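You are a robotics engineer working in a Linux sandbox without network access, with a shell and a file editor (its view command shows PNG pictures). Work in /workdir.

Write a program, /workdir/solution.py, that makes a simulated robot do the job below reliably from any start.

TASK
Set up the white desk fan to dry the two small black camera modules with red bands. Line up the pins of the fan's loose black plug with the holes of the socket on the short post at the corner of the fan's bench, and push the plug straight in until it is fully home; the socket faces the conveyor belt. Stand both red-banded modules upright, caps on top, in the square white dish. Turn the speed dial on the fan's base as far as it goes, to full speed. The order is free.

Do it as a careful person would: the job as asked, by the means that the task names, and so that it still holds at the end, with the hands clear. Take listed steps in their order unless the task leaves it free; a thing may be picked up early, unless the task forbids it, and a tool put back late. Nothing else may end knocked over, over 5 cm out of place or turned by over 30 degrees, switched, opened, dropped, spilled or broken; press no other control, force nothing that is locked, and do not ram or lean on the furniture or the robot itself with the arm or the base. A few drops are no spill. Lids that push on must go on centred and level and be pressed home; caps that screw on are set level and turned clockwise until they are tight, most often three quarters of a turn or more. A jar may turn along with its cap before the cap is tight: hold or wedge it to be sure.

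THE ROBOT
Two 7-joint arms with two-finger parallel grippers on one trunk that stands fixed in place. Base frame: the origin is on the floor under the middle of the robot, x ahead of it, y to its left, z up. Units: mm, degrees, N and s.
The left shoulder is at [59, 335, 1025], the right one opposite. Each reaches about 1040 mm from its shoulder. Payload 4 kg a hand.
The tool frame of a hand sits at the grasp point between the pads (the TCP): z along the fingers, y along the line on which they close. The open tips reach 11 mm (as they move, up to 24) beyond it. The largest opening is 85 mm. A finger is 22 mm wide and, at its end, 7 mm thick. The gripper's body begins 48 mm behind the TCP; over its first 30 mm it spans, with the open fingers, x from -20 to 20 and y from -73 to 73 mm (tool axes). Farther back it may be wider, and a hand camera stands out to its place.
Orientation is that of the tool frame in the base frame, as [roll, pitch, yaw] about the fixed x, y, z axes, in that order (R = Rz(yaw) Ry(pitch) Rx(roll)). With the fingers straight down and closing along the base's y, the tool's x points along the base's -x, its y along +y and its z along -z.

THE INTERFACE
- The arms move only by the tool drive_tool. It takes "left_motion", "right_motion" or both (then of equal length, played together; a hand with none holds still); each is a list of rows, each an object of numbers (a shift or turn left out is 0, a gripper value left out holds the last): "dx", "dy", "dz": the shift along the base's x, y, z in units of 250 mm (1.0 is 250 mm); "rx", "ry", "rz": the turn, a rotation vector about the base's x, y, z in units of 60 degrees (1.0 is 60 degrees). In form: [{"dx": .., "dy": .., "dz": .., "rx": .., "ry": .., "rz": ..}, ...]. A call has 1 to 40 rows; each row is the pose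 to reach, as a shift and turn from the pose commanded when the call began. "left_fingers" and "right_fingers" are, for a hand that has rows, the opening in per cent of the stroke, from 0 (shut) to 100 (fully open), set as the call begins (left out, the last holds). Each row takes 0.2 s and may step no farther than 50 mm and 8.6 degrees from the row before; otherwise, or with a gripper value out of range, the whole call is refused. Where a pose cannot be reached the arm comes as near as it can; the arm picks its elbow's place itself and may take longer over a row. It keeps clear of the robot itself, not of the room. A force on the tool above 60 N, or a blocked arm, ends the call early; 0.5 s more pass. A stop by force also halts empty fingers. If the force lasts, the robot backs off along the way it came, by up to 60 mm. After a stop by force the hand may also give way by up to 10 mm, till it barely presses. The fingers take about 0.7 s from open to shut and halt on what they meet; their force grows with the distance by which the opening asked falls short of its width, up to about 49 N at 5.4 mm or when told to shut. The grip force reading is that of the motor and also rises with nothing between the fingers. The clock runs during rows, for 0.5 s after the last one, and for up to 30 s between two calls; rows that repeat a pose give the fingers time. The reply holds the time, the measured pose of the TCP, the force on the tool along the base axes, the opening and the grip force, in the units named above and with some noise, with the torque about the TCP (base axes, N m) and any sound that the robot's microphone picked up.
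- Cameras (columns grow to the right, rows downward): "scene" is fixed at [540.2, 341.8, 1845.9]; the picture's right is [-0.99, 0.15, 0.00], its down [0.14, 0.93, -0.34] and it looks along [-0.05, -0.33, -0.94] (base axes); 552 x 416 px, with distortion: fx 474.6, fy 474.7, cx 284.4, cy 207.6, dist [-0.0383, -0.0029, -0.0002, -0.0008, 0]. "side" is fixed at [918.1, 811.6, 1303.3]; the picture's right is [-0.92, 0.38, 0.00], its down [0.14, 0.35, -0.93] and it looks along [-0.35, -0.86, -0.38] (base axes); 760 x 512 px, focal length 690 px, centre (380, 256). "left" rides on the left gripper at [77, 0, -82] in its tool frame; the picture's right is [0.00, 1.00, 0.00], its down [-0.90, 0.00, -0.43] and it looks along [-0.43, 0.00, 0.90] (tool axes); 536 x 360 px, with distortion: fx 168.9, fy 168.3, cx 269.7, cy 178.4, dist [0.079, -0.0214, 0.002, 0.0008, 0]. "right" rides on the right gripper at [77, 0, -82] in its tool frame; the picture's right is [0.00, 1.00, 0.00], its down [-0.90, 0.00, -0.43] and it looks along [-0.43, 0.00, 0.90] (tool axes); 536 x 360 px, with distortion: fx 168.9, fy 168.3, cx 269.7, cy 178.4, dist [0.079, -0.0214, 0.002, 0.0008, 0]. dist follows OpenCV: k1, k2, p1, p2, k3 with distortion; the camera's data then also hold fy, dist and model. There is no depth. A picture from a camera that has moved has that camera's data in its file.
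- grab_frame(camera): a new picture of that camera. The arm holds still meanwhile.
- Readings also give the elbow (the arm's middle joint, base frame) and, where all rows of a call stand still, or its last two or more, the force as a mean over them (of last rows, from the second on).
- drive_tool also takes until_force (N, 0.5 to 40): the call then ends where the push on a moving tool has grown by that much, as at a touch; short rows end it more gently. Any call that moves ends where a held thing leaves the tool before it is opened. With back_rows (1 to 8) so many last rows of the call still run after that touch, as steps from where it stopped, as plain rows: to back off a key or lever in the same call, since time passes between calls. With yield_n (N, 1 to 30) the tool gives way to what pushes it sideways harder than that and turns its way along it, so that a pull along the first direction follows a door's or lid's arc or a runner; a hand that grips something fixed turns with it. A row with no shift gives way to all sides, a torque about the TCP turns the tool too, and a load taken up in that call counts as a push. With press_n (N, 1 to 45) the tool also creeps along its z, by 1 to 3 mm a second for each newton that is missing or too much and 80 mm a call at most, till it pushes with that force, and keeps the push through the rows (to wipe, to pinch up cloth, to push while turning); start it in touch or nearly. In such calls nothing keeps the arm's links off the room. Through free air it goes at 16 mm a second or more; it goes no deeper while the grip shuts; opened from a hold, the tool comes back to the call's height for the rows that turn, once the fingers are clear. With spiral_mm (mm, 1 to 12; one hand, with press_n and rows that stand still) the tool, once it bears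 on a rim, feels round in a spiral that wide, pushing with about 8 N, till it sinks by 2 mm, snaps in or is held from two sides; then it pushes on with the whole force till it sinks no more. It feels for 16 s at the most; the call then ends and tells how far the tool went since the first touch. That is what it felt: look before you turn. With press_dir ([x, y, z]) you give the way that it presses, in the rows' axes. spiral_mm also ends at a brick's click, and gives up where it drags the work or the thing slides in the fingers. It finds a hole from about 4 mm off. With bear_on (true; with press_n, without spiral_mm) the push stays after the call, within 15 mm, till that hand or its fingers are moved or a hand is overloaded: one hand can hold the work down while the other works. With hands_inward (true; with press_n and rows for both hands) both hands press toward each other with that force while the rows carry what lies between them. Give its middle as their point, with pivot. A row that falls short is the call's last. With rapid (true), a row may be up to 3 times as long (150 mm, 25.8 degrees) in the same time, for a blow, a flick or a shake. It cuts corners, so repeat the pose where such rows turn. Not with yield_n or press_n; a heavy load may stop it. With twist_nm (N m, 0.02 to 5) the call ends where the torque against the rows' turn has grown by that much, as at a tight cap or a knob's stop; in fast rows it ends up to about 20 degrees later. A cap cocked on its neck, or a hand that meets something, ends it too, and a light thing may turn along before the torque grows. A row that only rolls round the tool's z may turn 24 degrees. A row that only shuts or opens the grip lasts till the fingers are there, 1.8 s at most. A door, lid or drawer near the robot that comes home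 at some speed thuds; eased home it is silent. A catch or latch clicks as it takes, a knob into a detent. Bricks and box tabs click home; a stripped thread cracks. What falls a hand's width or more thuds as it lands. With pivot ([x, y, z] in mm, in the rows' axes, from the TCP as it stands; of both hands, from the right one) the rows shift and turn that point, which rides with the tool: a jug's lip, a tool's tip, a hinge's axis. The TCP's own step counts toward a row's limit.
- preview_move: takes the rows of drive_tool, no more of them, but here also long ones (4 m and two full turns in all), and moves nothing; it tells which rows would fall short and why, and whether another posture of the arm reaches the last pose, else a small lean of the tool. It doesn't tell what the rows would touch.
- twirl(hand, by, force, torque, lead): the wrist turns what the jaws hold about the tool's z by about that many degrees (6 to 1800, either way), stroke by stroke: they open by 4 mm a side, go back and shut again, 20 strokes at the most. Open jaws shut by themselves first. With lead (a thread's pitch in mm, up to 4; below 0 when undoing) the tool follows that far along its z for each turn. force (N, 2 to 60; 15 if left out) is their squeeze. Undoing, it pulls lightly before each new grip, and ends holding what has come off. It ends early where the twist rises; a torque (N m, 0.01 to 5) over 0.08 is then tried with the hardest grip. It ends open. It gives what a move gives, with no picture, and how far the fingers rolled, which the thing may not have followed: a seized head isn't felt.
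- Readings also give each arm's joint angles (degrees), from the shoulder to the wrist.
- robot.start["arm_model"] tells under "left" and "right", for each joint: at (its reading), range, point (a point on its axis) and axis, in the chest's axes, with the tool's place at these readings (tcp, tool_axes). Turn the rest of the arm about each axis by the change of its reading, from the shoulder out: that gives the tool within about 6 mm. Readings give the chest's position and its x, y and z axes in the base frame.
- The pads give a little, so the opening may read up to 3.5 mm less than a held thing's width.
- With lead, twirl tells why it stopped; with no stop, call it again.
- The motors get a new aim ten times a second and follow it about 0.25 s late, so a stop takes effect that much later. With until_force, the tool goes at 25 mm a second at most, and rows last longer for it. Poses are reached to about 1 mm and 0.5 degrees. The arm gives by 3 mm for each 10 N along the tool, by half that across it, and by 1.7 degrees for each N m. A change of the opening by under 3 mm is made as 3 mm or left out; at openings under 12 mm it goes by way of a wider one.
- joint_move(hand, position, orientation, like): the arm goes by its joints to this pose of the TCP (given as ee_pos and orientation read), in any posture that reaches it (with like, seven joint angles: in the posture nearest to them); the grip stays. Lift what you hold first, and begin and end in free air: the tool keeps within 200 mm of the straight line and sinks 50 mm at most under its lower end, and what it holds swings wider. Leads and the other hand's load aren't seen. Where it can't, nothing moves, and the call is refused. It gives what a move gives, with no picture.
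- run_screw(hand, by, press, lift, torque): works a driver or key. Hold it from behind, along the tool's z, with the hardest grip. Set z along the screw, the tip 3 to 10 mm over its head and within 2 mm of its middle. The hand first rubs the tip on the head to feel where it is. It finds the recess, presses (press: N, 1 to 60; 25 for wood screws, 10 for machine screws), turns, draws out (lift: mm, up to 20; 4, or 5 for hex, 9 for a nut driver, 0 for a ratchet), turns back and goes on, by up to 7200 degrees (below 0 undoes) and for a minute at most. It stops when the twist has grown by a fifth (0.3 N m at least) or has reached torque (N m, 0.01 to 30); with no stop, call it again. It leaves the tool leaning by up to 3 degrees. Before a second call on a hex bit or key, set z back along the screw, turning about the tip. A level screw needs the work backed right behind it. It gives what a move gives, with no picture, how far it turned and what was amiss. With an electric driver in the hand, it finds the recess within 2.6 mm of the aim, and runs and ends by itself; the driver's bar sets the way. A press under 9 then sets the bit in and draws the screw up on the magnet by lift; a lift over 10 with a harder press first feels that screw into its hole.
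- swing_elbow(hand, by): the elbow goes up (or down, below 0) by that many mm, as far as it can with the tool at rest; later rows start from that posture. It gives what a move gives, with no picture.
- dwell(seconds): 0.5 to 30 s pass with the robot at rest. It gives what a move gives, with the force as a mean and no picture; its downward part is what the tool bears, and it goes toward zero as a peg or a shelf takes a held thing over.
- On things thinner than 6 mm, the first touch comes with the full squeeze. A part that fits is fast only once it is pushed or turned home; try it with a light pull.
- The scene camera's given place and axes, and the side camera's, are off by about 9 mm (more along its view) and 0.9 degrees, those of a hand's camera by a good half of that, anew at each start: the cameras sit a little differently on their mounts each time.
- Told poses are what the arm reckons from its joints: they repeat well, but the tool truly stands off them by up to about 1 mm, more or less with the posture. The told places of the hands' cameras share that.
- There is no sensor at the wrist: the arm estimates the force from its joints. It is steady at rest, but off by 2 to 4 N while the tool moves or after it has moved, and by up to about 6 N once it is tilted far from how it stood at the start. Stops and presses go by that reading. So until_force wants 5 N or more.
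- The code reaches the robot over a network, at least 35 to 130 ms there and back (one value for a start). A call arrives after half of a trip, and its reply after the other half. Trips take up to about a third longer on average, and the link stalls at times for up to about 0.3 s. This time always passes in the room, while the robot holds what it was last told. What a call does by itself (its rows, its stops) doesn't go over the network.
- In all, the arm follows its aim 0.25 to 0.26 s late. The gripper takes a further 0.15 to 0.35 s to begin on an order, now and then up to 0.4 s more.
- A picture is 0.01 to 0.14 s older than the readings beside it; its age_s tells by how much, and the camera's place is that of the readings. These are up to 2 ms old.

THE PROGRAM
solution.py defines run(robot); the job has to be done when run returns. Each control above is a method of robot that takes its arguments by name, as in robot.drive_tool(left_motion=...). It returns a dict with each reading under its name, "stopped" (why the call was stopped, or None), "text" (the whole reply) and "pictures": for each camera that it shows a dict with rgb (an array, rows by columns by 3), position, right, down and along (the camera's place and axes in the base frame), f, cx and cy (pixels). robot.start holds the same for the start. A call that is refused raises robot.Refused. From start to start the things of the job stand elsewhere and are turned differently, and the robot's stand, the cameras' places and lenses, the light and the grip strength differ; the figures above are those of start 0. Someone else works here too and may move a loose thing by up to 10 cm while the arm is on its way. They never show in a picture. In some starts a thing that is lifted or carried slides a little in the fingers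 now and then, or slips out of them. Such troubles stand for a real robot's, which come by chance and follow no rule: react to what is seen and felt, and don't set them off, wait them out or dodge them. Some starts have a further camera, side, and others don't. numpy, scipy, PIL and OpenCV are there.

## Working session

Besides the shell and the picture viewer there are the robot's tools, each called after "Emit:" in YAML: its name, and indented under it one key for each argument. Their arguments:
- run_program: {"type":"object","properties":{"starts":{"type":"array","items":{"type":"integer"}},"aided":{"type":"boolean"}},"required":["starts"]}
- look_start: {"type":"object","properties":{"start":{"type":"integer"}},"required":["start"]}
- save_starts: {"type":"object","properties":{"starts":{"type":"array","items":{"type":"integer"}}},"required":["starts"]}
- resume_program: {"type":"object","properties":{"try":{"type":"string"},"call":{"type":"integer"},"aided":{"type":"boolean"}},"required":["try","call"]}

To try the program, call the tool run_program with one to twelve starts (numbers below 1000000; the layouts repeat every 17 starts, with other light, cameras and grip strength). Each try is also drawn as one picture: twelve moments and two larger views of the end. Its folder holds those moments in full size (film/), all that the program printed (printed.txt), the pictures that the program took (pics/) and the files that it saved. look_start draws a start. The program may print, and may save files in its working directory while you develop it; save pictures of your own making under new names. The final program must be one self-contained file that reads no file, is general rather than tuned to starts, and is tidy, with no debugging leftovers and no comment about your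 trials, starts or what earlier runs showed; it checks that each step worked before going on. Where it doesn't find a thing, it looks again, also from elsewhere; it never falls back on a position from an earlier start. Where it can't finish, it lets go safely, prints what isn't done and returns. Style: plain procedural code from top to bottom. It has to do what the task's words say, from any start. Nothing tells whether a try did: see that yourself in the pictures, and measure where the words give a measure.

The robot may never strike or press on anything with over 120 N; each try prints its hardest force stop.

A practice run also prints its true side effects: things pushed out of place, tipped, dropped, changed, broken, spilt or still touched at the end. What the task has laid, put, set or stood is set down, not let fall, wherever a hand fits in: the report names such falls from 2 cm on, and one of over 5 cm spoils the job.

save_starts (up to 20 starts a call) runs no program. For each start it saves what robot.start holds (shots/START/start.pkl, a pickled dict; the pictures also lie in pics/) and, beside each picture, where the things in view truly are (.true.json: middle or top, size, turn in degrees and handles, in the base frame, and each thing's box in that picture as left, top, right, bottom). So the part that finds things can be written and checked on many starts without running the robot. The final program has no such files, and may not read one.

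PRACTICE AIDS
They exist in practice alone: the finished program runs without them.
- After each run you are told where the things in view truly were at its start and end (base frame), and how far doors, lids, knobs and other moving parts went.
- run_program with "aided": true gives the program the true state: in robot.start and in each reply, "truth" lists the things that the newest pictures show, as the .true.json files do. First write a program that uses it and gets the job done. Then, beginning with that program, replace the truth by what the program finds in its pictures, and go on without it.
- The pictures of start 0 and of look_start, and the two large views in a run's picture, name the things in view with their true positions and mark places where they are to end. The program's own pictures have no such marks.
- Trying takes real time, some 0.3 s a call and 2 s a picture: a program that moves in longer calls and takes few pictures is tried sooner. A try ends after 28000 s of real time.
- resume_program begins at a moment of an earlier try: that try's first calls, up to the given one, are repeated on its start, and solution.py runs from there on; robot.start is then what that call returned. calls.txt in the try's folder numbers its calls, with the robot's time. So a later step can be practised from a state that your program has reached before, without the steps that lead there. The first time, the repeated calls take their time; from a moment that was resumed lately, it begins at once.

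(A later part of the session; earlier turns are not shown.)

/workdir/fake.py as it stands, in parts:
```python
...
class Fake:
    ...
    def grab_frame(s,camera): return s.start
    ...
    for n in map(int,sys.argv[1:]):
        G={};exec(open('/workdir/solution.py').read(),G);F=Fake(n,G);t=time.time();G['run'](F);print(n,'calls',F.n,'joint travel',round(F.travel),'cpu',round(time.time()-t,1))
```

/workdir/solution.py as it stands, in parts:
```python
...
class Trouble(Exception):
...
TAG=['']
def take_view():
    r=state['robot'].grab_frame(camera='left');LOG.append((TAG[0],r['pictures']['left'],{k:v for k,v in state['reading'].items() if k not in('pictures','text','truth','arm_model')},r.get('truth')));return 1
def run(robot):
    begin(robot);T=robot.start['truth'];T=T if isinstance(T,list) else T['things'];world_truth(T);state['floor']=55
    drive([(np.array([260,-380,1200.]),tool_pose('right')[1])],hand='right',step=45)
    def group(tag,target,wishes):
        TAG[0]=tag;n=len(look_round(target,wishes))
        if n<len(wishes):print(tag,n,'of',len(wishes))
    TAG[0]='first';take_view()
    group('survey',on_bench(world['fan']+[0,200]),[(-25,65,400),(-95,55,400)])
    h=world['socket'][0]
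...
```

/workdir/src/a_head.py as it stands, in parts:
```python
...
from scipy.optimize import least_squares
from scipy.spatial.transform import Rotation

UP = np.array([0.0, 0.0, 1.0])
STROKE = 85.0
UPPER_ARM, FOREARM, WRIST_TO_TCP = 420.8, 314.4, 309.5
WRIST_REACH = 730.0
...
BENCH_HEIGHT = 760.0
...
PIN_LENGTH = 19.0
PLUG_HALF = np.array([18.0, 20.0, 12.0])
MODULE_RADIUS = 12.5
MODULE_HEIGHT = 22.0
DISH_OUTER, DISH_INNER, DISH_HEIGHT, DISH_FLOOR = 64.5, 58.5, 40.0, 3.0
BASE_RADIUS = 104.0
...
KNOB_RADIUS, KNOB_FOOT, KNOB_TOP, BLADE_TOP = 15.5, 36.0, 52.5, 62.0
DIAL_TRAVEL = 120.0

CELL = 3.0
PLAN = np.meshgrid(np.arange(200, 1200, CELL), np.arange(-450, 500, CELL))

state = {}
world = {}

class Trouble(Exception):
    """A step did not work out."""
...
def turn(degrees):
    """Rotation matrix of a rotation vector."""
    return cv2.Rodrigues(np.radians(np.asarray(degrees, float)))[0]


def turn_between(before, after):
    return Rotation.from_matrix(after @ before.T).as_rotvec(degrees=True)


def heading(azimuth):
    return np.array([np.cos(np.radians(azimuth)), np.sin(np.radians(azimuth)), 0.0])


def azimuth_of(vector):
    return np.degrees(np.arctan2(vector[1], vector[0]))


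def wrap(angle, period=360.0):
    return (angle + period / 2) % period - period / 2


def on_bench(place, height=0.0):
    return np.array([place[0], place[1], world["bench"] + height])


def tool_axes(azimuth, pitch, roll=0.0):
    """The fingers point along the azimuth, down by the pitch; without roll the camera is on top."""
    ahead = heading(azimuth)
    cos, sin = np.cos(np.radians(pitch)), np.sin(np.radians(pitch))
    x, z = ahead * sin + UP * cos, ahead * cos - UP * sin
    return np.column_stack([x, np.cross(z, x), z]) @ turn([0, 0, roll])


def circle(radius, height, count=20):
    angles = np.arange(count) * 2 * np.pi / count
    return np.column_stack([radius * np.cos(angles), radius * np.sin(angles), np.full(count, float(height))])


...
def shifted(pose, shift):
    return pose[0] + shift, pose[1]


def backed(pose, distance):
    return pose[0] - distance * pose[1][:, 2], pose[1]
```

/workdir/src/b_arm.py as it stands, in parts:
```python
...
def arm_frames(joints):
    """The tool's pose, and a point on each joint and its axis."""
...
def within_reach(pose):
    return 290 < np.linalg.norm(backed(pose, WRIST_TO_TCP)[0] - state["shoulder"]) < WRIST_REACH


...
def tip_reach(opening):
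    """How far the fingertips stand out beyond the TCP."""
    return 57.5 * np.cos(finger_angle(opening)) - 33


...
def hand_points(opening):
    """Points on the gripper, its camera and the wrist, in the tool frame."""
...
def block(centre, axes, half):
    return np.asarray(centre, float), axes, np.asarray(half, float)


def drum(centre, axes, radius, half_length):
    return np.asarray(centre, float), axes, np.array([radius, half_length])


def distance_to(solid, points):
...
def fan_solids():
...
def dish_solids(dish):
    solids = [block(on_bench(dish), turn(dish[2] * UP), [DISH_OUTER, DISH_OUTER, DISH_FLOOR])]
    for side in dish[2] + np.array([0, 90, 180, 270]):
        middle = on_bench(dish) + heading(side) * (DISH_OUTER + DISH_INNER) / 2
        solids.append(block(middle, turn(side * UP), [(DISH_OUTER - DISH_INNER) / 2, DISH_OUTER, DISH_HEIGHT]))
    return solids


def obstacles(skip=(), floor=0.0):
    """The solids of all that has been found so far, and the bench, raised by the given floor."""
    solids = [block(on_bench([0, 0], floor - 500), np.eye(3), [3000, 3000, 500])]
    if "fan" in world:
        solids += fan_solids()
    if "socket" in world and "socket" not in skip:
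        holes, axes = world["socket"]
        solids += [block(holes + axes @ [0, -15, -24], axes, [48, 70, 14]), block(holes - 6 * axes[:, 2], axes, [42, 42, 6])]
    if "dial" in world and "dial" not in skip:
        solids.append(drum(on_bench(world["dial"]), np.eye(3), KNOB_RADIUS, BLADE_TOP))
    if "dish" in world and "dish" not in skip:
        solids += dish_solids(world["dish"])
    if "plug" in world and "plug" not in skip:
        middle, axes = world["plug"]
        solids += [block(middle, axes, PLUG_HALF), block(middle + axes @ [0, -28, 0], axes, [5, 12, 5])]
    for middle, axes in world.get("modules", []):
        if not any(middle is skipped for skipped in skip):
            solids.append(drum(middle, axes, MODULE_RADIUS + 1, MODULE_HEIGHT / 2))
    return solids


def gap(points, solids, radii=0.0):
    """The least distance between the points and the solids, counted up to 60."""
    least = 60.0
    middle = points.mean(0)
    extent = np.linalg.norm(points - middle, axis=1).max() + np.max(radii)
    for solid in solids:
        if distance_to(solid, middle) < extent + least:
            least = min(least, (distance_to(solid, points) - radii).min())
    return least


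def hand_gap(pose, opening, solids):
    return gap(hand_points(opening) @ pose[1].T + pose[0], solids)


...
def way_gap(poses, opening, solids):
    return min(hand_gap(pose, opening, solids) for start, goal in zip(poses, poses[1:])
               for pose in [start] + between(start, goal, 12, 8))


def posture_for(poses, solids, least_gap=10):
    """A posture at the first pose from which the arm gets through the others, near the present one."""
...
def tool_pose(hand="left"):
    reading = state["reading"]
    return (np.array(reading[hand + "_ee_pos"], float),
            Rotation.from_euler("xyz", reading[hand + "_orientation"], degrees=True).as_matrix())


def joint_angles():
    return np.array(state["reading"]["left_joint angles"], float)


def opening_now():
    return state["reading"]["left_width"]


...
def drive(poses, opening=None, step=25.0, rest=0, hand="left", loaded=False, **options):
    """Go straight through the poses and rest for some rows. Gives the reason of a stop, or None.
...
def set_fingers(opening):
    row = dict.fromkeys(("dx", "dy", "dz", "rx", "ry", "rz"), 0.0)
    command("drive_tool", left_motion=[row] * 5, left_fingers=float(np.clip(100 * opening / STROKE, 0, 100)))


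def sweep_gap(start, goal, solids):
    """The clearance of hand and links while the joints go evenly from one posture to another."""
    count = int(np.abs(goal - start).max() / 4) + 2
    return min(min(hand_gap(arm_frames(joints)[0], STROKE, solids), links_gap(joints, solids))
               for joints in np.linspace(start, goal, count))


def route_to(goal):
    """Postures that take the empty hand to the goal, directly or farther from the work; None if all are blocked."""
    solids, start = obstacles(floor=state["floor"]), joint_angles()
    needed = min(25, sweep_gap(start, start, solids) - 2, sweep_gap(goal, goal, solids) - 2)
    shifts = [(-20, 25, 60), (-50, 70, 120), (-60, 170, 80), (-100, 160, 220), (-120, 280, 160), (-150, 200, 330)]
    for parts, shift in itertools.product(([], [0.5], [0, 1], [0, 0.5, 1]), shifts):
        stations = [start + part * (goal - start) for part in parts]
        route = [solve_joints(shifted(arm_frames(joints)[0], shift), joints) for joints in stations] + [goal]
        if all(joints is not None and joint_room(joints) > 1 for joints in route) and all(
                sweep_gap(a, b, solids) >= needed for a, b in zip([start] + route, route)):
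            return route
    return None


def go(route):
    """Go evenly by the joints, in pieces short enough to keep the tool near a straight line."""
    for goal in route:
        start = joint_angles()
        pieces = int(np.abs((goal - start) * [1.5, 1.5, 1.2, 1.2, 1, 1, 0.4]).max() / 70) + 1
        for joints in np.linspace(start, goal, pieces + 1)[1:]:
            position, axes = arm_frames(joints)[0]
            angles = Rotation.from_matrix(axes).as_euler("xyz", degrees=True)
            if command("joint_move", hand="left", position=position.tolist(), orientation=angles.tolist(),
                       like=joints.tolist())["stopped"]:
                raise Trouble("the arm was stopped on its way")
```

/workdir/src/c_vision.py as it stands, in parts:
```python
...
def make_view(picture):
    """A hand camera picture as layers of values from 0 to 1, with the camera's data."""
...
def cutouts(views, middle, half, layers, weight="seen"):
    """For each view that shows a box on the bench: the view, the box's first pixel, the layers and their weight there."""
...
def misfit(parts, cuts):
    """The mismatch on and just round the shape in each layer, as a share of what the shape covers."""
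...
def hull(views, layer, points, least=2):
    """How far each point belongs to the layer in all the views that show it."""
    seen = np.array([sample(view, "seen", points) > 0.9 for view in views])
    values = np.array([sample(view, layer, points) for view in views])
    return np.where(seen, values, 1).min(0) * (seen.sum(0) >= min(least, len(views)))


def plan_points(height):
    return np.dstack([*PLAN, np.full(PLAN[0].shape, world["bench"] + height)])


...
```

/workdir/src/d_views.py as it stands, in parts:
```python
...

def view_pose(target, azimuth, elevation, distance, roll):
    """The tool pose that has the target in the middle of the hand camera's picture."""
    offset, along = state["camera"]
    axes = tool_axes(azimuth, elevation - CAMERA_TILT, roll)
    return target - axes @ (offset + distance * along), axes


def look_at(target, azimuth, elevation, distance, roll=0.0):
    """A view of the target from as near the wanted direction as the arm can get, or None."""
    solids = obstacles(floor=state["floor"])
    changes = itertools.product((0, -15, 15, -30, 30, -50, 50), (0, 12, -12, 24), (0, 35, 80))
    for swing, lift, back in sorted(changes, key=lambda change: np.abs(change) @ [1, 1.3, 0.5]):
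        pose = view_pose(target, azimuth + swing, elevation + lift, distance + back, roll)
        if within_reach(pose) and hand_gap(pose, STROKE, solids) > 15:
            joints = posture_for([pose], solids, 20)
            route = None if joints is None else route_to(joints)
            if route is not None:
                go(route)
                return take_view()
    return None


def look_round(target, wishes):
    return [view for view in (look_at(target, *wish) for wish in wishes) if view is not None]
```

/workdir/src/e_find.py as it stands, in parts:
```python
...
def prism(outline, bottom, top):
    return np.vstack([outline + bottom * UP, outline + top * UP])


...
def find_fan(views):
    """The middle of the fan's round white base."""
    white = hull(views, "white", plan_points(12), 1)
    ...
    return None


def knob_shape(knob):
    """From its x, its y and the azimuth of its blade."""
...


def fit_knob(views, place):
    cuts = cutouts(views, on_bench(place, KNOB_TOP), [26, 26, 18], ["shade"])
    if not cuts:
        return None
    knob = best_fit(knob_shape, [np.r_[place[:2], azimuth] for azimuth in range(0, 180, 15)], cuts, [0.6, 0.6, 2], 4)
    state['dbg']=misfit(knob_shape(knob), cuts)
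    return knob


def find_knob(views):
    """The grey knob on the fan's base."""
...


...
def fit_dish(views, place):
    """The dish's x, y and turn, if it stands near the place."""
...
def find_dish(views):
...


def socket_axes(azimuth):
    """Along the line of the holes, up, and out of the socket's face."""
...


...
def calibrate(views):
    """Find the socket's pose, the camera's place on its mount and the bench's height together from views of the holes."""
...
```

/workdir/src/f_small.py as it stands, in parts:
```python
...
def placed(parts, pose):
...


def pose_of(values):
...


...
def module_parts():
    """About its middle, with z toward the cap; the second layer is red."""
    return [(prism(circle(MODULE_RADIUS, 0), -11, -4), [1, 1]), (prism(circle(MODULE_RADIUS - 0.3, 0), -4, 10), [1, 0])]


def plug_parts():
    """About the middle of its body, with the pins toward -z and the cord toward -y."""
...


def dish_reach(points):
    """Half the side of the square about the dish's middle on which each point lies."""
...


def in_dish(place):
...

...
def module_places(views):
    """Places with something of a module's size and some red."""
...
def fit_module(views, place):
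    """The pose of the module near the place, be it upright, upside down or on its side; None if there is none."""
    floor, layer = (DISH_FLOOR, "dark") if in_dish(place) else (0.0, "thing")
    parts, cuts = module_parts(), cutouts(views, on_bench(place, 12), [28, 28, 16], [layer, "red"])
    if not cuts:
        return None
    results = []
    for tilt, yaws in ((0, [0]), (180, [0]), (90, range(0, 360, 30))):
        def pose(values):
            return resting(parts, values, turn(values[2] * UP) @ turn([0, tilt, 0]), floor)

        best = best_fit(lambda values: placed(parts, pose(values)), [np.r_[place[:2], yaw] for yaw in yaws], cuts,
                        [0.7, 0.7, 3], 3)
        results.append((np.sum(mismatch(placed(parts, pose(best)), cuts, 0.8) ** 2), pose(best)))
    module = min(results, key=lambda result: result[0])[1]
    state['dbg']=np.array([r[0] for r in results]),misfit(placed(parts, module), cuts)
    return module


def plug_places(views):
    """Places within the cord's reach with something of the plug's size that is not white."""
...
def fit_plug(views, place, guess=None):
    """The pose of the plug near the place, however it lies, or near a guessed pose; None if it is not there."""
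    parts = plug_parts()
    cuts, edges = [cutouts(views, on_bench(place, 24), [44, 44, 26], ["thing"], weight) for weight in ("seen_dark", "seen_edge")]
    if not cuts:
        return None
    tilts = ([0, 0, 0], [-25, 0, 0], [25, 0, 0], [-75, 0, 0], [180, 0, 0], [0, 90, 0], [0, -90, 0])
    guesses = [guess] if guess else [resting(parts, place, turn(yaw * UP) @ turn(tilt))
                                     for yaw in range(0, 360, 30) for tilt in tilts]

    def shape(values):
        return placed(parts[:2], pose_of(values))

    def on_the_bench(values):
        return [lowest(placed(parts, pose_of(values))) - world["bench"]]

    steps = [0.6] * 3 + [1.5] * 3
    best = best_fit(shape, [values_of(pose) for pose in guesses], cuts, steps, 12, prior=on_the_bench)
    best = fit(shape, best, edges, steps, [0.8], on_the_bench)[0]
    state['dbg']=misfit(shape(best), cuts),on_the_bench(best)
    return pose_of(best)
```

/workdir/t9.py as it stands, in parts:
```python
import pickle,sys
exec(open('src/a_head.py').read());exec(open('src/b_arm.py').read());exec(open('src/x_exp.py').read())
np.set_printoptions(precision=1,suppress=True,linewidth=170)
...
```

View /workdir/v/c.png

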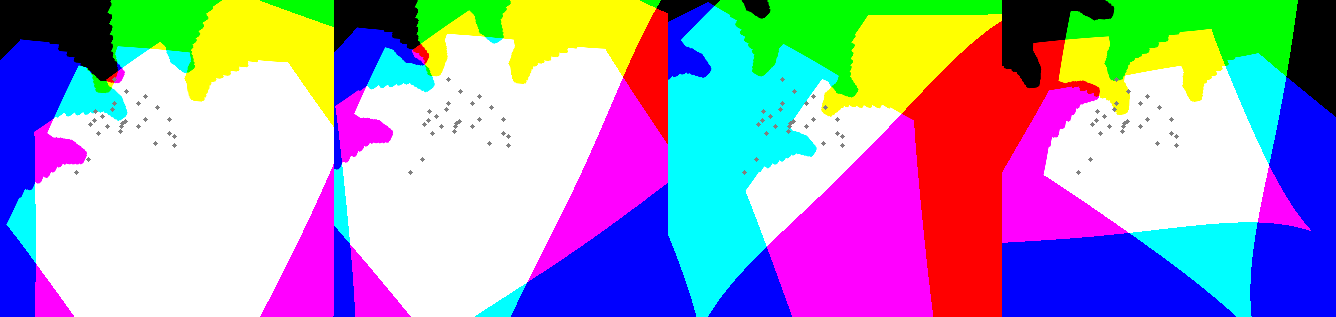

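```bash
cd /workdir && python - <<'E'
s=open('src/a_head.py').read()
s=s.replace("from scipy.spatial.transform import Rotation","from scipy.spatial import cKDTree\nfrom scipy.spatial.transform import Rotation")
s=s.replace('''
CELL = 3.0''','''LOOSE_HEIGHT, POST_HEIGHT = 48.0, 145.0

CELL = 3.0''')
s=s.replace('''
state = {}''','''
# Sets of views over the bench: the spot looked at, then the view's azimuth, elevation and distance.
SIDE_VIEWS = [((620, 200), -95, 58, 360), ((520, 260), -70, 52, 380), ((740, 260), -110, 55, 380)]
SURVEYS = [[((500, 180), -35, 76, 340), ((620, 260), -55, 68, 340), ((620, 200), -95, 58, 360)],
           [((540, 170), -120, 62, 330), ((440, 330), -45, 75, 330), ((740, 100), -35, 62, 300)],
           [((680, 120), -80, 55, 320), ((580, 330), -10, 78, 330), ((420, 200), -85, 78, 330)]]

# Ways to stand a module in the dish, the best first: the height of the fingers over the module's foot,
# the height from which it is let go where the hand does not fit in, and the clearance wanted.
PLACINGS = [(6, 0, 13), (8, 0, 9), (14, 0, 7), (15, 0, 4.5), (15, 6, 5), (15, 12, 5), (16, 16, 4)]

state = {}''')
open('src/a_head.py','w').write(s)

s=open('src/b_arm.py').read()
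a=s.index('def obstacles');b=s.index('def gap(')
s=s[:a]+'''def obstacles(floor):
    """The fan, the socket's post, and the bench raised by the given floor."""
    solids = [block(on_bench([0, 0], floor - 500), np.eye(3), [3000, 3000, 500])]
    if "fan" in world:
        solids += fan_solids()
    if "socket" in world:
        holes, axes = world["socket"]
        solids += [block(holes + axes @ [0, -15, -24], axes, [48, 70, 14]), block(holes - 6 * axes[:, 2], axes, [42, 42, 6])]
    return solids


def travel_obstacles():
    """Travel and views stay above all that is loose, since that may have been moved."""
    return obstacles(LOOSE_HEIGHT if "socket" in world else POST_HEIGHT)


def module_solids(modules):
    return [drum(middle, axes, MODULE_RADIUS + 0.5, MODULE_HEIGHT / 2) for middle, axes in modules]


'''+s[b:]
s=s.replace('obstacles(floor=state["floor"])','travel_obstacles()')
s=s.replace('''def sweep_gap''','''def heard(sound):
    return any(line.startswith("heard") and sound in line for line in state["reading"]["text"].splitlines())


def sweep_gap''')
s=s.replace('''def go(route):''','''def route_for(way, opening, solids, margin):
    """A route to a posture from which the hand gets through the poses with the margin all round, or None."""
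    if not all(map(within_reach, way)) or way_gap(way, opening, solids) < margin:
        return None
    joints = posture_for(way, solids)
    return None if joints is None else route_to(joints)


def go(route):''')
open('src/b_arm.py','w').write(s)

s=open('src/d_views.py').read()
s=s.replace('obstacles(floor=state["floor"])','travel_obstacles()').replace("solids) > 15:","solids) > 6:")
s=s.replace("(0, 35, 80)","(0, 20, 45, 80)")
s=s.replace('''def view_pose''','''def take_view():
    return make_view(state["robot"].grab_frame(camera="left")["pictures"]["left"])


def bearing(place):
    """The azimuth in which the arm points to reach a place."""
    return azimuth_of(place[:2] - state["shoulder"][:2])


def view_pose''')
s=s.rstrip()+'''


def survey(wishes):
    return [view for spot, *wish in wishes for view in look_round(on_bench(spot), [wish])]
'''
open('src/d_views.py','w').write(s)

s=open('src/f_small.py').read()
s=s.replace('''    return [(prism(circle(MODULE_RADIUS, 0), -11, -4), [1, 1]), (prism(circle(MODULE_RADIUS - 0.3, 0), -4, 10), [1, 0])]''',
'''    return [(prism(circle(radius, 0), bottom, top), [1, red])
            for radius, bottom, top, red in ((MODULE_RADIUS, -11, -10, 0), (MODULE_RADIUS + 0.5, -10, -3, 1),
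                                             (MODULE_RADIUS - 0.3, -3, 7, 0), (9.5, 7, 11, 0))]''')
s=s.replace('''    state['dbg']=np.array([r[0] for r in results]),misfit(placed(parts, module), cuts)
    return module
''','''    outline, band = misfit(placed(parts, module), cuts)
    state['dbg']=np.array([r[0] for r in results]),outline,band
    return module if outline < 0.3 and band < 1.1 else None
''')
s=s.replace('''    state['dbg']=misfit(shape(best), cuts),on_the_bench(best)
    return pose_of(best)
''','''    state['dbg']=misfit(shape(best), cuts),on_the_bench(best)
    return pose_of(best) if misfit(shape(best), cuts)[0] < 0.14 else None
''')
open('src/f_small.py','w').write(s)
s=open('src/e_find.py').read()
s=s.replace('''    state['dbg']=misfit(knob_shape(knob), cuts)
    return knob
''','''    state['dbg']=misfit(knob_shape(knob), cuts)
    return knob if misfit(knob_shape(knob), cuts)[0] < 0.2 else None
''')
open('src/e_find.py','w').write(s)
E
cat > src/g_look.py <<'E'
# ---------------------------------------------------------------- looking for things

def locate_fan():
    views = [state["first_view"]]
    for wish in SIDE_VIEWS:
        views += survey([wish])
        place = find_fan(views[-2:])
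        if place is not None:
            world["fan"] = place
            return views
    raise Trouble("the fan was not found")


def locate_socket(views):
    """Find the socket, then measure it and the camera's mount from several sides."""
    if "socket" not in world:
        for wish in [None] + sum(SURVEYS, []):
            views = survey([wish]) if wish else views
            if calibrate(views[-1:]):
                break
        else:
            raise Trouble("the socket was not found")
    views = []
    for side, *wish in [(15, 50, 240), (30, 35, 160, 35), (0, 30, 150), (-15, 45, 160, -40), (5, 62, 130), (37, 50, 140, -30),
                        (-8, 40, 200, 20), (22, 58, 170), (10, 35, 135, -20)]:
        holes, axes = world["socket"]
        views += look_round(holes, [(azimuth_of(-axes[:, 2]) + side, *wish)])
        if calibrate(views) >= 6:
            return
    del world["socket"]
    raise Trouble("the socket's holes could not be measured")


def locate_dial():
    """Measure the fan's base and its knob; gives the angle by which the dial has been turned up."""
    for side, back in ((0, 0), (20, 30), (-20, 60)):
        ahead = bearing(world["fan"]) + side
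        views = look_round(on_bench(world.get("dial", world["fan"]), KNOB_TOP),
                           [(ahead - 55, 32, 220 + back), (ahead - 28, 32, 230 + back)])
        fan = find_fan(views) if views else None
        if fan is not None:
            world["fan"] = fan
            knob = find_knob(views)
            if knob is not None:
                world["dial"], world["fan_azimuth"] = knob[:2], azimuth_of(knob[:2] - fan)
                return wrap(world["fan_azimuth"] - knob[2] - DIAL_TRAVEL / 2, 180) + DIAL_TRAVEL / 2
    raise Trouble("the fan's dial was not found")


def look_into_dish():
    ahead = bearing(world["dish"])
    views = look_round(on_bench(world["dish"], 15), [(ahead - 32, 56, 210), (ahead - 5, 68, 210)])
    dish = fit_dish(views, world["dish"])
    if dish is None:
        raise Trouble("the dish is not where it was")
    world["dish"] = dish
    return views


def look_over_bench(wishes):
    """Survey the bench; note the dish, and the points at which anything else may be standing or lying."""
    views = survey(wishes)
    dish = find_dish(views)
    if dish is not None:
        world["dish"] = dish
    points = np.stack([plan_points(height) for height in (5, 17, 29, 41)])
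    world["clutter"] = points[(hull(views, "thing", points) > 0.5) & (dish_reach(points) > DISH_OUTER + 8)]
    return views, dish is not None


def look_at_module(place):
    ahead = bearing(place)
    return fit_module(look_round(on_bench(place, 12), [(ahead - 55, 52, 210), (ahead + 5, 62, 200)]), place)


def modules_in_dish():
    views, modules = look_into_dish(), []
    for place in filter(in_dish, module_places(views)):
        modules += new_module(fit_module(views, place), modules)
    return modules


def new_module(module, known):
    return [module] if module is not None and all(np.linalg.norm(module[0] - other[0]) > 15 for other in known) else []


def locate_modules():
    """The modules in the dish and on the bench; fewer than two only if the others are nowhere to be seen."""
    modules = None
    for wishes in SURVEYS:
        views, dish_found = look_over_bench(wishes)
        if not dish_found:
            continue
        modules = modules_in_dish() if modules is None else modules
        for place in module_places(views):
            if len(modules) < 2 and not in_dish(place) and new_module((on_bench(place, 11), None), modules):
                modules += new_module(look_at_module(place), modules)
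        if len(modules) >= 2:
            break
    if modules is None:
        raise Trouble("the dish was not found")
    return modules


def look_at_plug(place):
    """Two views show how the plug lies; one from its side then fixes its tilt."""
    target, ahead = on_bench(place, 28), bearing(place)
    views = look_round(target, [(ahead - 60, 58, 185), (ahead + 25, 80, 175)])
    plug = fit_plug(views, place)
    if plug is None:
        return None
    side = ahead - 15 + wrap(azimuth_of(plug[1][:, 0]) - ahead + 15, 180)
    views += look_round(plug[0], [(side, 47, 200), (side + 50 * np.sign(ahead - 15 - side), 52, 195)])
    return fit_plug(views, plug[0], plug)


def locate_plug():
    for wishes in SURVEYS:
        views, _ = look_over_bench(wishes)
        for place in plug_places(views)[:3]:
            plug = look_at_plug(place)
            if plug is not None:
                return plug
    raise Trouble("the plug was not found")
E
cat > src/h_hand.py <<'E'
# ---------------------------------------------------------------- picking up and setting down

def hover(pose):
    return shifted(backed(pose, 45), 32 * UP)


def held_at(grip, thing):
    """The tool's pose for a grip that is given in the thing's own frame."""
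    return thing[0] + thing[1] @ grip[0], thing[1] @ grip[1]


def clutter_gap(pose, opening, thing, radius):
    """How far the hand stays from the cord and whatever else lies about, counted up to 12."""
    points = world["clutter"]
    ranges = np.linalg.norm(points - thing[0], axis=1)
    hand = hand_points(opening) @ pose[1].T + pose[0]
    return min(12.0, cKDTree(points[(ranges > radius) & (ranges < 200)]).query(hand[hand[:, 2] < world["bench"] + 55])[0].min())


def still_there(parts, thing, limit):
    layers = ["dark" if in_dish(thing[0]) else "thing"]
    cuts = cutouts([take_view()], thing[0], [40, 40, 20], layers, "seen" if in_dish(thing[0]) else "seen_dark")
    state['dbg']=misfit(placed([(points, values[:1]) for points, values in parts], thing), cuts)
    return bool(cuts) and misfit(placed([(points, values[:1]) for points, values in parts], thing), cuts)[0] < limit


def pick_up(name, parts, thing, route, grasp, width, opening):
    go(route)
    if not still_there(parts, thing, 0.3):
        raise Trouble(f"the {name} has moved")
    if drive([grasp], opening, step=8, rest=2, until_force=10):
        raise Trouble(f"the hand met something on its way to the {name}")
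    set_fingers(0)
    if abs(opening_now() - width) > 3.5:
        raise Trouble(f"the fingers did not close on the {name} as planned")
    state["held"] = {"name": name, "width": opening_now(), "opening": opening, "trail": [grasp]}


def still_held():
    if state["held"] and abs(opening_now() - state["held"]["width"]) > 4:
        state["held"] = None
    return state["held"] is not None


def carry(poses, **options):
    name = state["held"]["name"]
    for pose in poses:
        stop = drive([pose], **options)
        if not still_held():
            raise Trouble(f"the {name} slipped out of the fingers")
        if stop:
            raise Trouble(f"the hand was stopped while carrying the {name}")
        state["held"]["trail"].append(pose)


def lower_to(pose, beyond=7.0):
    """Go down until what is held touches; gives how far above the pose that was."""
    if tool_pose()[0][2] > pose[0][2] + 22:
        drive([shifted(pose, 16 * UP)], step=10, until_force=9)
    for force in (5, 9):
        drive([shifted(pose, -beyond * UP)], step=3, until_force=force)
        height = tool_pose()[0][2] - pose[0][2]
        if height < 2.5:
            break
    return height


def let_go():
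    set_fingers(state["held"]["opening"] if state["held"] else opening_now() + 10)
    state["held"] = None


def back_off():
    """Take the empty hand up or back, whichever way is freer, and open it."""
    solids, here = obstacles(-50), tool_pose()
    if hand_gap(here, STROKE, travel_obstacles()) < 5:
        goals = [shifted(here, 65 * UP), shifted(backed(here, 45), 50 * UP), shifted(backed(here, 90), 30 * UP)]
        goals.sort(key=lambda goal: -min(6, way_gap([here, goal], round(opening_now()), solids)))
        drive([goals[0]], step=15)
    set_fingers(STROKE)


def put_back():
    """After a mishap: set what is still held down where it came from, and get the hand clear."""
    if still_held():
        trail = state["held"]["trail"]
        for pose in trail[:0:-1]:
            if still_held():
                drive([pose], step=15)
        if still_held():
            lower_to(trail[0])
    if opening_now() < STROKE - 10:
        let_go()
    back_off()
E
cat > src/i_modules.py <<'E'
# ---------------------------------------------------------------- standing the modules in the dish

def is_upright(thing):
    return thing[1][2, 2] > 0.75


def is_placed(module):
    return is_upright(module) and in_dish(module[0])


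def module_grasp(foot, azimuth, pitch, height):
    """The lowest corners of the fingers lie on either side of the module's axis, at a height over its foot."""
    axes = tool_axes(azimuth, pitch)
    return foot + height * UP - axes @ [-11, 0, tip_reach(2 * MODULE_RADIUS)], axes


def wall_gaps(spots, points):
    """For each spot in the dish, how far points about it stay from the walls."""
    everywhere = spots[:, None] + points
    inside, above = DISH_INNER - dish_reach(everywhere), everywhere[..., 2] - world["bench"] - DISH_HEIGHT
    return np.where(above > 0, np.hypot(np.maximum(inside, 0), above), inside).min(1)


def arm_gets_there(places, axes):
    """For each place of the TCP, whether it is within reach with the wrist and forearm well clear of the fan."""
    wrists = places - WRIST_TO_TCP * axes[:, 2]
    ranges = np.linalg.norm(state["shoulder"] - wrists, axis=1, keepdims=True)
    balls = np.stack([wrists + axes[:, 2] * step for step in (0, 60, 120)]
                     + [wrists + (state["shoulder"] - wrists) / ranges * step for step in (50, 100, 150)], 1)
    return (ranges[:, 0] < WRIST_REACH) & (np.min([distance_to(solid, balls).min(1) for solid in fan_solids()], axis=0) > 62)


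def dish_placings(standing):
    """Ways to put a module into the dish, beside those standing there or leaving room for the second one."""
    ticks = np.arange(-40, 41, 4.0)
    grid = on_bench(world["dish"], DISH_FLOOR) + np.array([(x, y, 0) for x in ticks for y in ticks]) @ turn(world["dish"][2] * UP).T
    for (height, drop, margin), pitch, side in itertools.product(PLACINGS, range(65, 24, -5), (0, -8, 8, -16, 16, -23, -30)):
        azimuth = bearing(world["dish"]) + side
        offset, axes = module_grasp(drop * UP, azimuth, pitch, height)
        spots = grid[arm_gets_there(grid + offset, axes)]
        hand = hand_points(35) @ axes.T + offset
        hand = np.vstack([hand[hand[:, 2] < DISH_HEIGHT + 20], circle(MODULE_RADIUS, drop)])
        walls = wall_gaps(spots, hand)
        spots, walls = spots[walls >= margin], walls[walls >= margin]
        if len(spots) > 60:
            spots, walls = spots[::3], walls[::3]
        if not len(spots):
            continue
        hand = hand[hand[:, 2] < MODULE_HEIGHT + 20]
        if standing:
            scores = np.minimum(walls, np.min([distance_to(solid, spots[:, None] + hand).min(1)
                                               for solid in module_solids(standing)], axis=0))
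        else:
            first = module_solids([(MODULE_HEIGHT / 2 * UP, np.eye(3))])[0]
            room = distance_to(first, (spots[:, None] - spots)[:, :, None] + hand).min(2)
            scores = np.minimum(walls, np.minimum(room, walls[:, None]).max(0))
        if scores.max() >= margin:
            yield (spots[scores.argmax()] + offset, axes), azimuth, pitch, height, drop


def plan_move_to_dish(module, others):
    standing = [other for other in others if in_dish(other[0])]
    solids = obstacles(-2) + dish_solids(world["dish"]) + module_solids(others)
    for goal, azimuth, pitch, height, drop in itertools.islice(dish_placings(standing), 40):
        above = shifted(goal, (DISH_HEIGHT + 14 - drop) * UP)
        if route_for([above, goal], 35, solids, 3) is None:
            continue
        grasps = [module_grasp(on_bench(module[0]), azimuth + side, pitch, height) for side in (0, -20, 20, -40, 40, -65, 65, -90)]
        for grasp in sorted(grasps, key=lambda grasp: -clutter_gap(grasp, 42, module, 24)):
            lifted = shifted(grasp, (above[0][2] - grasp[0][2]) * UP)
            if way_gap([hover(grasp), grasp, lifted], 42, solids) >= 5:
                route = route_for([hover(grasp), grasp, lifted, above, goal], 35, solids, 3)
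                if route is not None:
                    return route, grasp, [lifted, above], goal, drop
    return None


def move_to_dish(module, others):
    plan = plan_move_to_dish(module, others)
    if plan is None:
        return False
    route, grasp, way, goal, drop = plan
    pick_up("module", module_parts(), module, route, grasp, 2 * MODULE_RADIUS, 42)
    carry(way, step=18)
    dish = fit_dish([take_view()], world["dish"])
    if dish is None or np.linalg.norm(dish[:2] - world["dish"][:2]) > 7 or abs(wrap(dish[2] - world["dish"][2], 90)) > 6:
        raise Trouble("the dish has moved")
    if lower_to(goal, 0 if drop else 7) > 9 and still_held():
        raise Trouble("the module did not get down to the dish's floor")
    state["held"] = None
    set_fingers(34)
    drive([way[-1]], step=12)
    back_off()
    return True


def stand_modules():
    modules = locate_modules()
    for _ in range(8):
        waiting = [module for module in modules if not is_placed(module)]
        if not waiting:
            break
        module = min(waiting, key=lambda module: (not in_dish(module[0]), np.linalg.norm(module[0][:2] - world["dish"][:2])))
        others = [other for other in modules if other is not module]
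        if is_upright(module) and move_to_dish(module, others):
            found = modules_in_dish() + [other for other in others if not in_dish(other[0])]
        else:
            found = others + new_module(look_at_module(relay_module(module, others)), others)
        if len(found) < len(modules):
            raise Trouble("a module is not where it was put")
        modules = found
    if sum(map(is_placed, modules)) < 2:
        raise Trouble("fewer than two modules stand in the dish")
E
cat > src/j_plug.py <<'E'
# ---------------------------------------------------------------- plugging in

def plug_grip(lean):
    """Across the plug's width, from its back, leaning away from the cord; the fingers stay short of its face."""
    axes = turn([-lean, 0, 0]) @ np.array([[0, 1, 0], [1, 0, 0], [0, 0, -1.0]])
    tip = np.array([0, -3, 3.5 - PLUG_HALF[2] + 11 * abs(np.sin(np.radians(lean)))])
    return tip - axes[:, 2] * tip_reach(2 * PLUG_HALF[0]), axes


def plug_home():
    holes, axes = world["socket"]
    return holes + PLUG_HALF[2] * axes[:, 2], axes


def cord_outlet():
    """About where the cord leaves the fan's base: on the side toward the socket's front."""
    sides = [on_bench(world["fan"]) + BASE_RADIUS * heading(world["fan_azimuth"] + side) for side in (90, -90)]
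    return min(sides, key=lambda side: np.linalg.norm(side - world["socket"][0]))


def yaw_to_socket(plug):
    """The turn about the vertical that faces the plug toward the socket without putting a loop in its cord."""
    now, then = [azimuth_of(place - cord_outlet()) for place in (plug[0], world["socket"][0])]
    return (wrap(azimuth_of(-world["socket"][1][:, 2]) - then) + wrap(then - now) - wrap(azimuth_of(plug[1][:, 1]) - now))


def swing(start, goal, yaw):
    """Poses from one to the other that turn by the yaw about the vertical on the way."""
    count = int(abs(yaw) / 60) + 1
    rest = turn_between(start[1], turn(-yaw * UP) @ goal[1])
    return [(start[0] + (goal[0] - start[0]) * part, turn(yaw * part * UP) @ turn(rest * part) @ start[1])
            for part in np.arange(1, count + 1) / count]


def plan_plugging(plug):
    home = plug_home()
    outward, yaw = home[1][:, 2], yaw_to_socket(plug)
    solids = obstacles(0) + dish_solids(world["dish"])
    for lean, side in itertools.product((22, 35, 10, 48, 60), (0, 1)):
        grip = plug_grip(lean)
        staging = (home[0] + (75 + 20 * side) * outward - 25 * side * home[1][:, 0], home[1] @ turn([-90, 0, 0]))
        lifted = (on_bench(plug[0], 62), plug[1])
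        slack = (staging[0] + 0.3 * (cord_outlet() - staging[0]) * [1, 1, 0], plug[1])
        poses = [plug, lifted] + [slack] * int(abs(yaw) > 100)
        poses += swing(poses[-1], staging, yaw) + [shifted(home, (PIN_LENGTH + 25) * outward), shifted(home, (PIN_LENGTH + 6) * outward)]
        way = [held_at(grip, pose) for pose in poses]
        if way_gap([hover(way[0]), way[0]], 47, solids) >= 5 and posture_for([hover(way[0])] + way + [held_at(grip, home)], solids) is not None:
            route = route_for([hover(way[0])] + way, 36, solids, 5)
            if route is not None:
                return route, grip, way
    return None


def push_in(grip):
    """Feel for the holes and push; gives how far the held plug still is from home."""
    goal, outward = held_at(grip, plug_home()), world["socket"][1][:, 2]
    drive([], rest=3, press_n=42, press_dir=(-outward).tolist(), spiral_mm=7)
    return (tool_pose()[0] - goal[0]) @ outward


def plug_in():
    plug = locate_plug()
    plan = plan_plugging(plug)
    if plan is None:
        raise Trouble("no way")
    route, grip, way = plan
    pick_up("plug", plug_parts()[:2], plug, route, way[0], 2 * PLUG_HALF[0], 47)
    carry(way[1:], step=15)
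    print('short', push_in(grip), state["reading"]["text"][-400:])
    let_go()
    drive([backed(tool_pose(), 45)], step=10)
    back_off()
E
cat > src/k_dial.py <<'E'
# ---------------------------------------------------------------- turning the dial

def dial_pinch(side):
    """The hand lies almost level under the fan's cage, at an angle round the knob from the fan's front."""
    axes = tool_axes(world["fan_azimuth"] + side + 180, 6)
    return on_bench(world["dial"], KNOB_TOP + 2.5) - 16 * axes[:, 2], axes


def plan_strokes():
    """The route to the dial, the way in, and the angles between which the hand can swing about the knob."""
    solids = obstacles(0) + dish_solids(world["dish"]) * ("dish" in world)
    sides = [side for side in range(0, 360, 2) if within_reach(dial_pinch(side)) and hand_gap(dial_pinch(side), 43, solids) >= 6]
    for first, last in sorted(itertools.product(sides, sides), key=lambda pair: -min(pair[0] - pair[1], 22)):
        if 6 <= first - last <= 26:
            way = [shifted(backed(dial_pinch(first), 125), 55 * UP), backed(dial_pinch(first), 55), dial_pinch(first)]
            route = route_for(way + [dial_pinch((first + last) / 2), dial_pinch(last)], 43, solids, 5.5)
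            if route is not None:
                return route, way, first, last
    raise Trouble("the hand cannot get at the dial")


def turn_dial_by(angle, squeeze):
    route, way, first, last = plan_strokes()
    go(route)
    drive([way[1]], 43, step=15)
    knob = fit_knob([take_view()], world["dial"])
    if knob is None or np.linalg.norm(knob[:2] - world["dial"]) > 5:
        raise Trouble("the fan has moved")
    if drive([way[2]], step=8, rest=2, until_force=10):
        raise Trouble("the hand met something on its way to the dial")
    strokes = int(np.ceil(angle / (first - last)))
    arc = [dial_pinch(side) for side in np.linspace(first, first - angle / strokes, 6)]
    for _ in range(strokes):
        set_fingers(2 * KNOB_RADIUS - squeeze)
        if abs(opening_now() - 2 * KNOB_RADIUS) > 4 or drive(arc[1:], rest=1, loaded=True):
            raise Trouble("the knob could not be turned")
        set_fingers(42)
        drive(arc[-2::-1], rest=1, loaded=True)
    drive(way[1::-1], step=20)
    set_fingers(STROKE)


def turn_dial():
    turned = locate_dial()
    for squeeze in (3, 4, 6):
        turn_dial_by(max(DIAL_TRAVEL - turned, 0) + 9, squeeze)
        turned = locate_dial()
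        if turned > DIAL_TRAVEL - 7:
            return
    raise Trouble("the dial stands short of its stop")
E
cat > src/z_run.py <<'E'
# ---------------------------------------------------------------- the job

def begin(robot):
    start = robot.start
    world.clear()
    world["bench"] = BENCH_HEIGHT
    state.update(robot=robot, reading=start, hands={}, held=None, mount=np.zeros(6),
                 chest=np.array(start["chest position"], float), chest_axes=np.array(start["chest axes"], float).T,
                 model={key: np.array(value, float) for key, value in start["arm_model"]["left"].items()})
    state["shoulder"] = arm_frames(joint_angles())[1][1]
    state["first_view"] = make_view(start["pictures"]["left"])
    position, axes = tool_pose()
    state["camera"] = (state["first_view"]["position"] - position) @ axes, state["first_view"]["axes"][:, 2] @ axes
    drive([(state["chest"] + [260, -380, 175], tool_pose("right")[1])], hand="right", step=45)


def find_fan_and_socket():
    locate_socket(locate_fan())
    locate_dial()


def attempt(step, tries):
    """Do a step, starting it afresh after each mishap; tells whether it got done."""
    for _ in range(tries):
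        try:
            step()
            return True
        except (Trouble, state["robot"].Refused) as trouble:
            print(f"{step.__name__}: {trouble}")
            put_back()
    return False


def run(robot):
    begin(robot)
    jobs = [(stand_modules, 7, "the two modules standing in the dish"), (plug_in, 6, "the plug fully home in the socket"),
            (turn_dial, 3, "the dial at full speed")]
    ready = attempt(find_fan_and_socket, 3)
    undone = [text for job, tries, text in jobs if not (ready and attempt(job, tries))]
    print("Not done: " + "; ".join(undone) if undone else "All done.")
E
cat > build.sh <<'E'
cd /workdir; cat src/[a-k]_*.py src/z_run.py "$@" | python -c "
import sys,re
s=sys.stdin.read()
s=re.sub(r'\n+# -{20,}', lambda m:'\n\n\n'+m.group(0).lstrip('\n'), s)
open('solution.py','w').write(s)"
E
cat > offp.py <<'E'
import pickle,sys,json,glob,time
for f in sorted(glob.glob('src/[a-k]_*.py'))+['src/z_run.py']: exec(compile(open(f).read(),f,'exec'))
np.set_printoptions(precision=1,suppress=True,linewidth=170)
from fake import Fake
def load(s):
    F=Fake(s,globals());begin(F);T=F.start['truth']
    def get(n): return [t for t in T if t['name']==n]
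    s=np.array(get('socket')[0]['centre']);n=heading(45);d=s[:2]+[318,-132]
    di=[t for t in get('weighing dish') if 'top' in t][0];p=get('desk fan plug')[0]
    P=Rotation.from_euler('ZXY',[p['yaw'],p['tilt'],0],degrees=True).as_matrix()
    world.update(fan=d-64.5*heading(20)[:2],dial=d,fan_azimuth=20.,socket=(s+n*11.4,socket_axes(45)),dish=np.array([*di['top'][:2],di['yaw']]),clutter=np.zeros((0,3)))
    survey(SURVEYS[0])
    return (np.array(p['centre'])+9.5*P[:,2],P),[(np.r_[s[:2]+o,771.],np.eye(3)) for o in([285,143],[193,192])]
def pa(R): return round(azimuth_of(R[:,2])),round(-np.degrees(np.arcsin(R[2,2])))
E
cat > p1.py <<'E'
exec(open('offp.py').read())
for s in range(17):
    plug,M=load(s);print(s,end=' ');oth=[M[1]]
    for m in M:
        t=time.time();p=plan_move_to_dish(m,oth)
        if p is None:print('None',end=' | ');break
        route,grasp,way,goal,drop=p;foot=goal[0]+goal[1]@[-11,0,tip_reach(25)]
        print(pa(goal[1]),'h',round(foot[2]-763),'drop',drop,((foot-on_bench(world['dish']))@turn(world['dish'][2]*UP))[:2],'pick',pa(grasp[1])[0],len(route),round(time.time()-t,1),end=' | ')
        oth=[(on_bench(foot,14),np.eye(3))]
    t=time.time();p=plan_plugging(plug);print('plug',round(yaw_to_socket(plug)),p and (pa(p[2][-1][1]),len(p[2]),p[0][-1].round()[-3:]),round(time.time()-t,1),end=' | ')
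    t=time.time()
    try:p=plan_strokes();print('dial',p[2:],round(time.time()-t,1))
    except Trouble as e:print(e)
E
python p1.py
```

```text
0 (-19, 60) h 6 drop 0 [-4. 16.] pick -19 1 0.7 | (-19, 60) h 6 drop 0 [ -0. -24.] pick -19 1 0.5 | plug 218 ((-135, 10), 9, array([-101.,  -83.,   83.])) 2.3 | dial (84, 62) 0.3
1 (-22, 60) h 8 drop 0 [ 0. 16.] pick -22 1 2.2 | (-6, 55) h 6 drop 0 [  0. -24.] pick -6 1 0.5 | plug 35 ((-135, 10), 5, array([ 22.,  56., 125.])) 0.5 | dial (78, 56) 0.3
2 (-21, 60) h 8 drop 0 [-12.   4.] pick -21 1 2.5 | (-21, 60) h 8 drop 0 [ 20. -16.] pick -21 1 2.0 | plug 182 None 2.1 | dial (86, 68) 0.2
3 (-23, 65) h 8 drop 0 [12.  8.] pick -23 1 2.2 | (-23, 60) h 8 drop 0 [-16. -16.] pick -23 1 2.0 | plug 235 ((-135, 10), 9, array([-97., -79.,  89.])) 2.1 | dial (78, 56) 0.3
4 (-34, 50) h 14 drop 0 [ -4. -12.] pick -34 1 2.6 | (-34, 45) h 8 drop 0 [-16.  24.] pick -54 1 1.6 | plug 294 None 1.1 | dial (78, 56) 0.3
5 (-17, 65) h 6 drop 0 [  8. -20.] pick -17 1 0.4 | (-17, 65) h 6 drop 0 [-0. 20.] pick -17 2 0.5 | plug 22 ((-135, 10), 5, array([ 17.,  68., 122.])) 0.6 | dial (86, 70) 0.2
6 (-36, 45) h 15 drop 0 [-12. -24.] pick -36 2 2.5 | (-36, 40) h 14 drop 0 [ 4. 16.] pick -56 3 2.2 | plug 53 ((-135, 10), 5, array([ 26.,  52., 140.])) 0.5 | dial (78, 56) 0.2
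7 (-29, 40) h 27 drop 12 [-0. 24.] pick -29 2 3.0 | (-21, 40) h 27 drop 12 [20.  0.] pick -41 3 3.2 | plug 67 None 1.3 | dial (82, 60) 0.2
8 (-20, 65) h 6 drop 0 [ 0. 20.] pick -20 1 0.5 | (-20, 65) h 6 drop 0 [  4. -20.] pick -20 1 0.4 | plug 66 ((-135, 10), 6, array([ 28.,  47., 155.])) 0.5 | dial (78, 56) 0.3
9 (-27, 65) h 6 drop 0 [ 0. 20.] pick -27 2 0.7 | (-27, 65) h 6 drop 0 [  4. -20.] pick -27 1 0.5 | plug 242 None 1.7 | dial (86, 64) 0.3
10 (-33, 45) h 15 drop 0 [ 4. 24.] pick -33 2 3.3 | (-33, 50) h 14 drop 0 [  8. -12.] pick -33 2 2.3 | plug 111 ((-135, 10), 7, array([-111., -101.,   24.])) 1.6 | dial (78, 56) 0.2
11 (-17, 65) h 6 drop 0 [-20.  -4.] pick -17 1 0.5 | (-17, 65) h 6 drop 0 [20.  0.] pick -17 1 0.4 | plug 133 ((-135, 10), 8, array([-119.,  -78.,   26.])) 1.2 | dial (86, 66) 0.3
12 (-32, 50) h 8 drop 0 [-28.  -8.] pick -32 2 2.2 | (-32, 60) h 8 drop 0 [16. -0.] pick -32 1 1.7 | plug -31 None 0.2 | dial (78, 56) 0.3
13 (-22, 30) h 27 drop 12 [ 16. -20.] pick -22 3 2.8 | (-30, 40) h 27 drop 12 [28. 24.] pick -50 2 2.6 | plug 65 ((-135, 10), 6, array([ 32.,  40., 150.])) 0.3 | dial (84, 62) 0.2
14 (-26, 65) h 6 drop 0 [-20.   0.] pick -26 2 0.7 | (-26, 60) h 6 drop 0 [20.  4.] pick -26 1 0.6 | plug 93 ((-135, 10), 6, array([ 68.,  77., 162.])) 1.0 | dial (84, 62) 0.3
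15 (-28, 65) h 6 drop 0 [-20.   0.] pick -28 2 0.6 | (-28, 65) h 6 drop 0 [20.  4.] pick -28 2 0.6 | plug 211 None 1.5 | dial (86, 74) 0.2
16 (-23, 45) h 14 drop 0 [0. 4.] pick -23 2 3.2 | (-23, 45) h 14 drop 0 [ 20. -24.] pick -43 2 3.1 | plug 128 None 1.8 | dial (78, 56) 0.3
```

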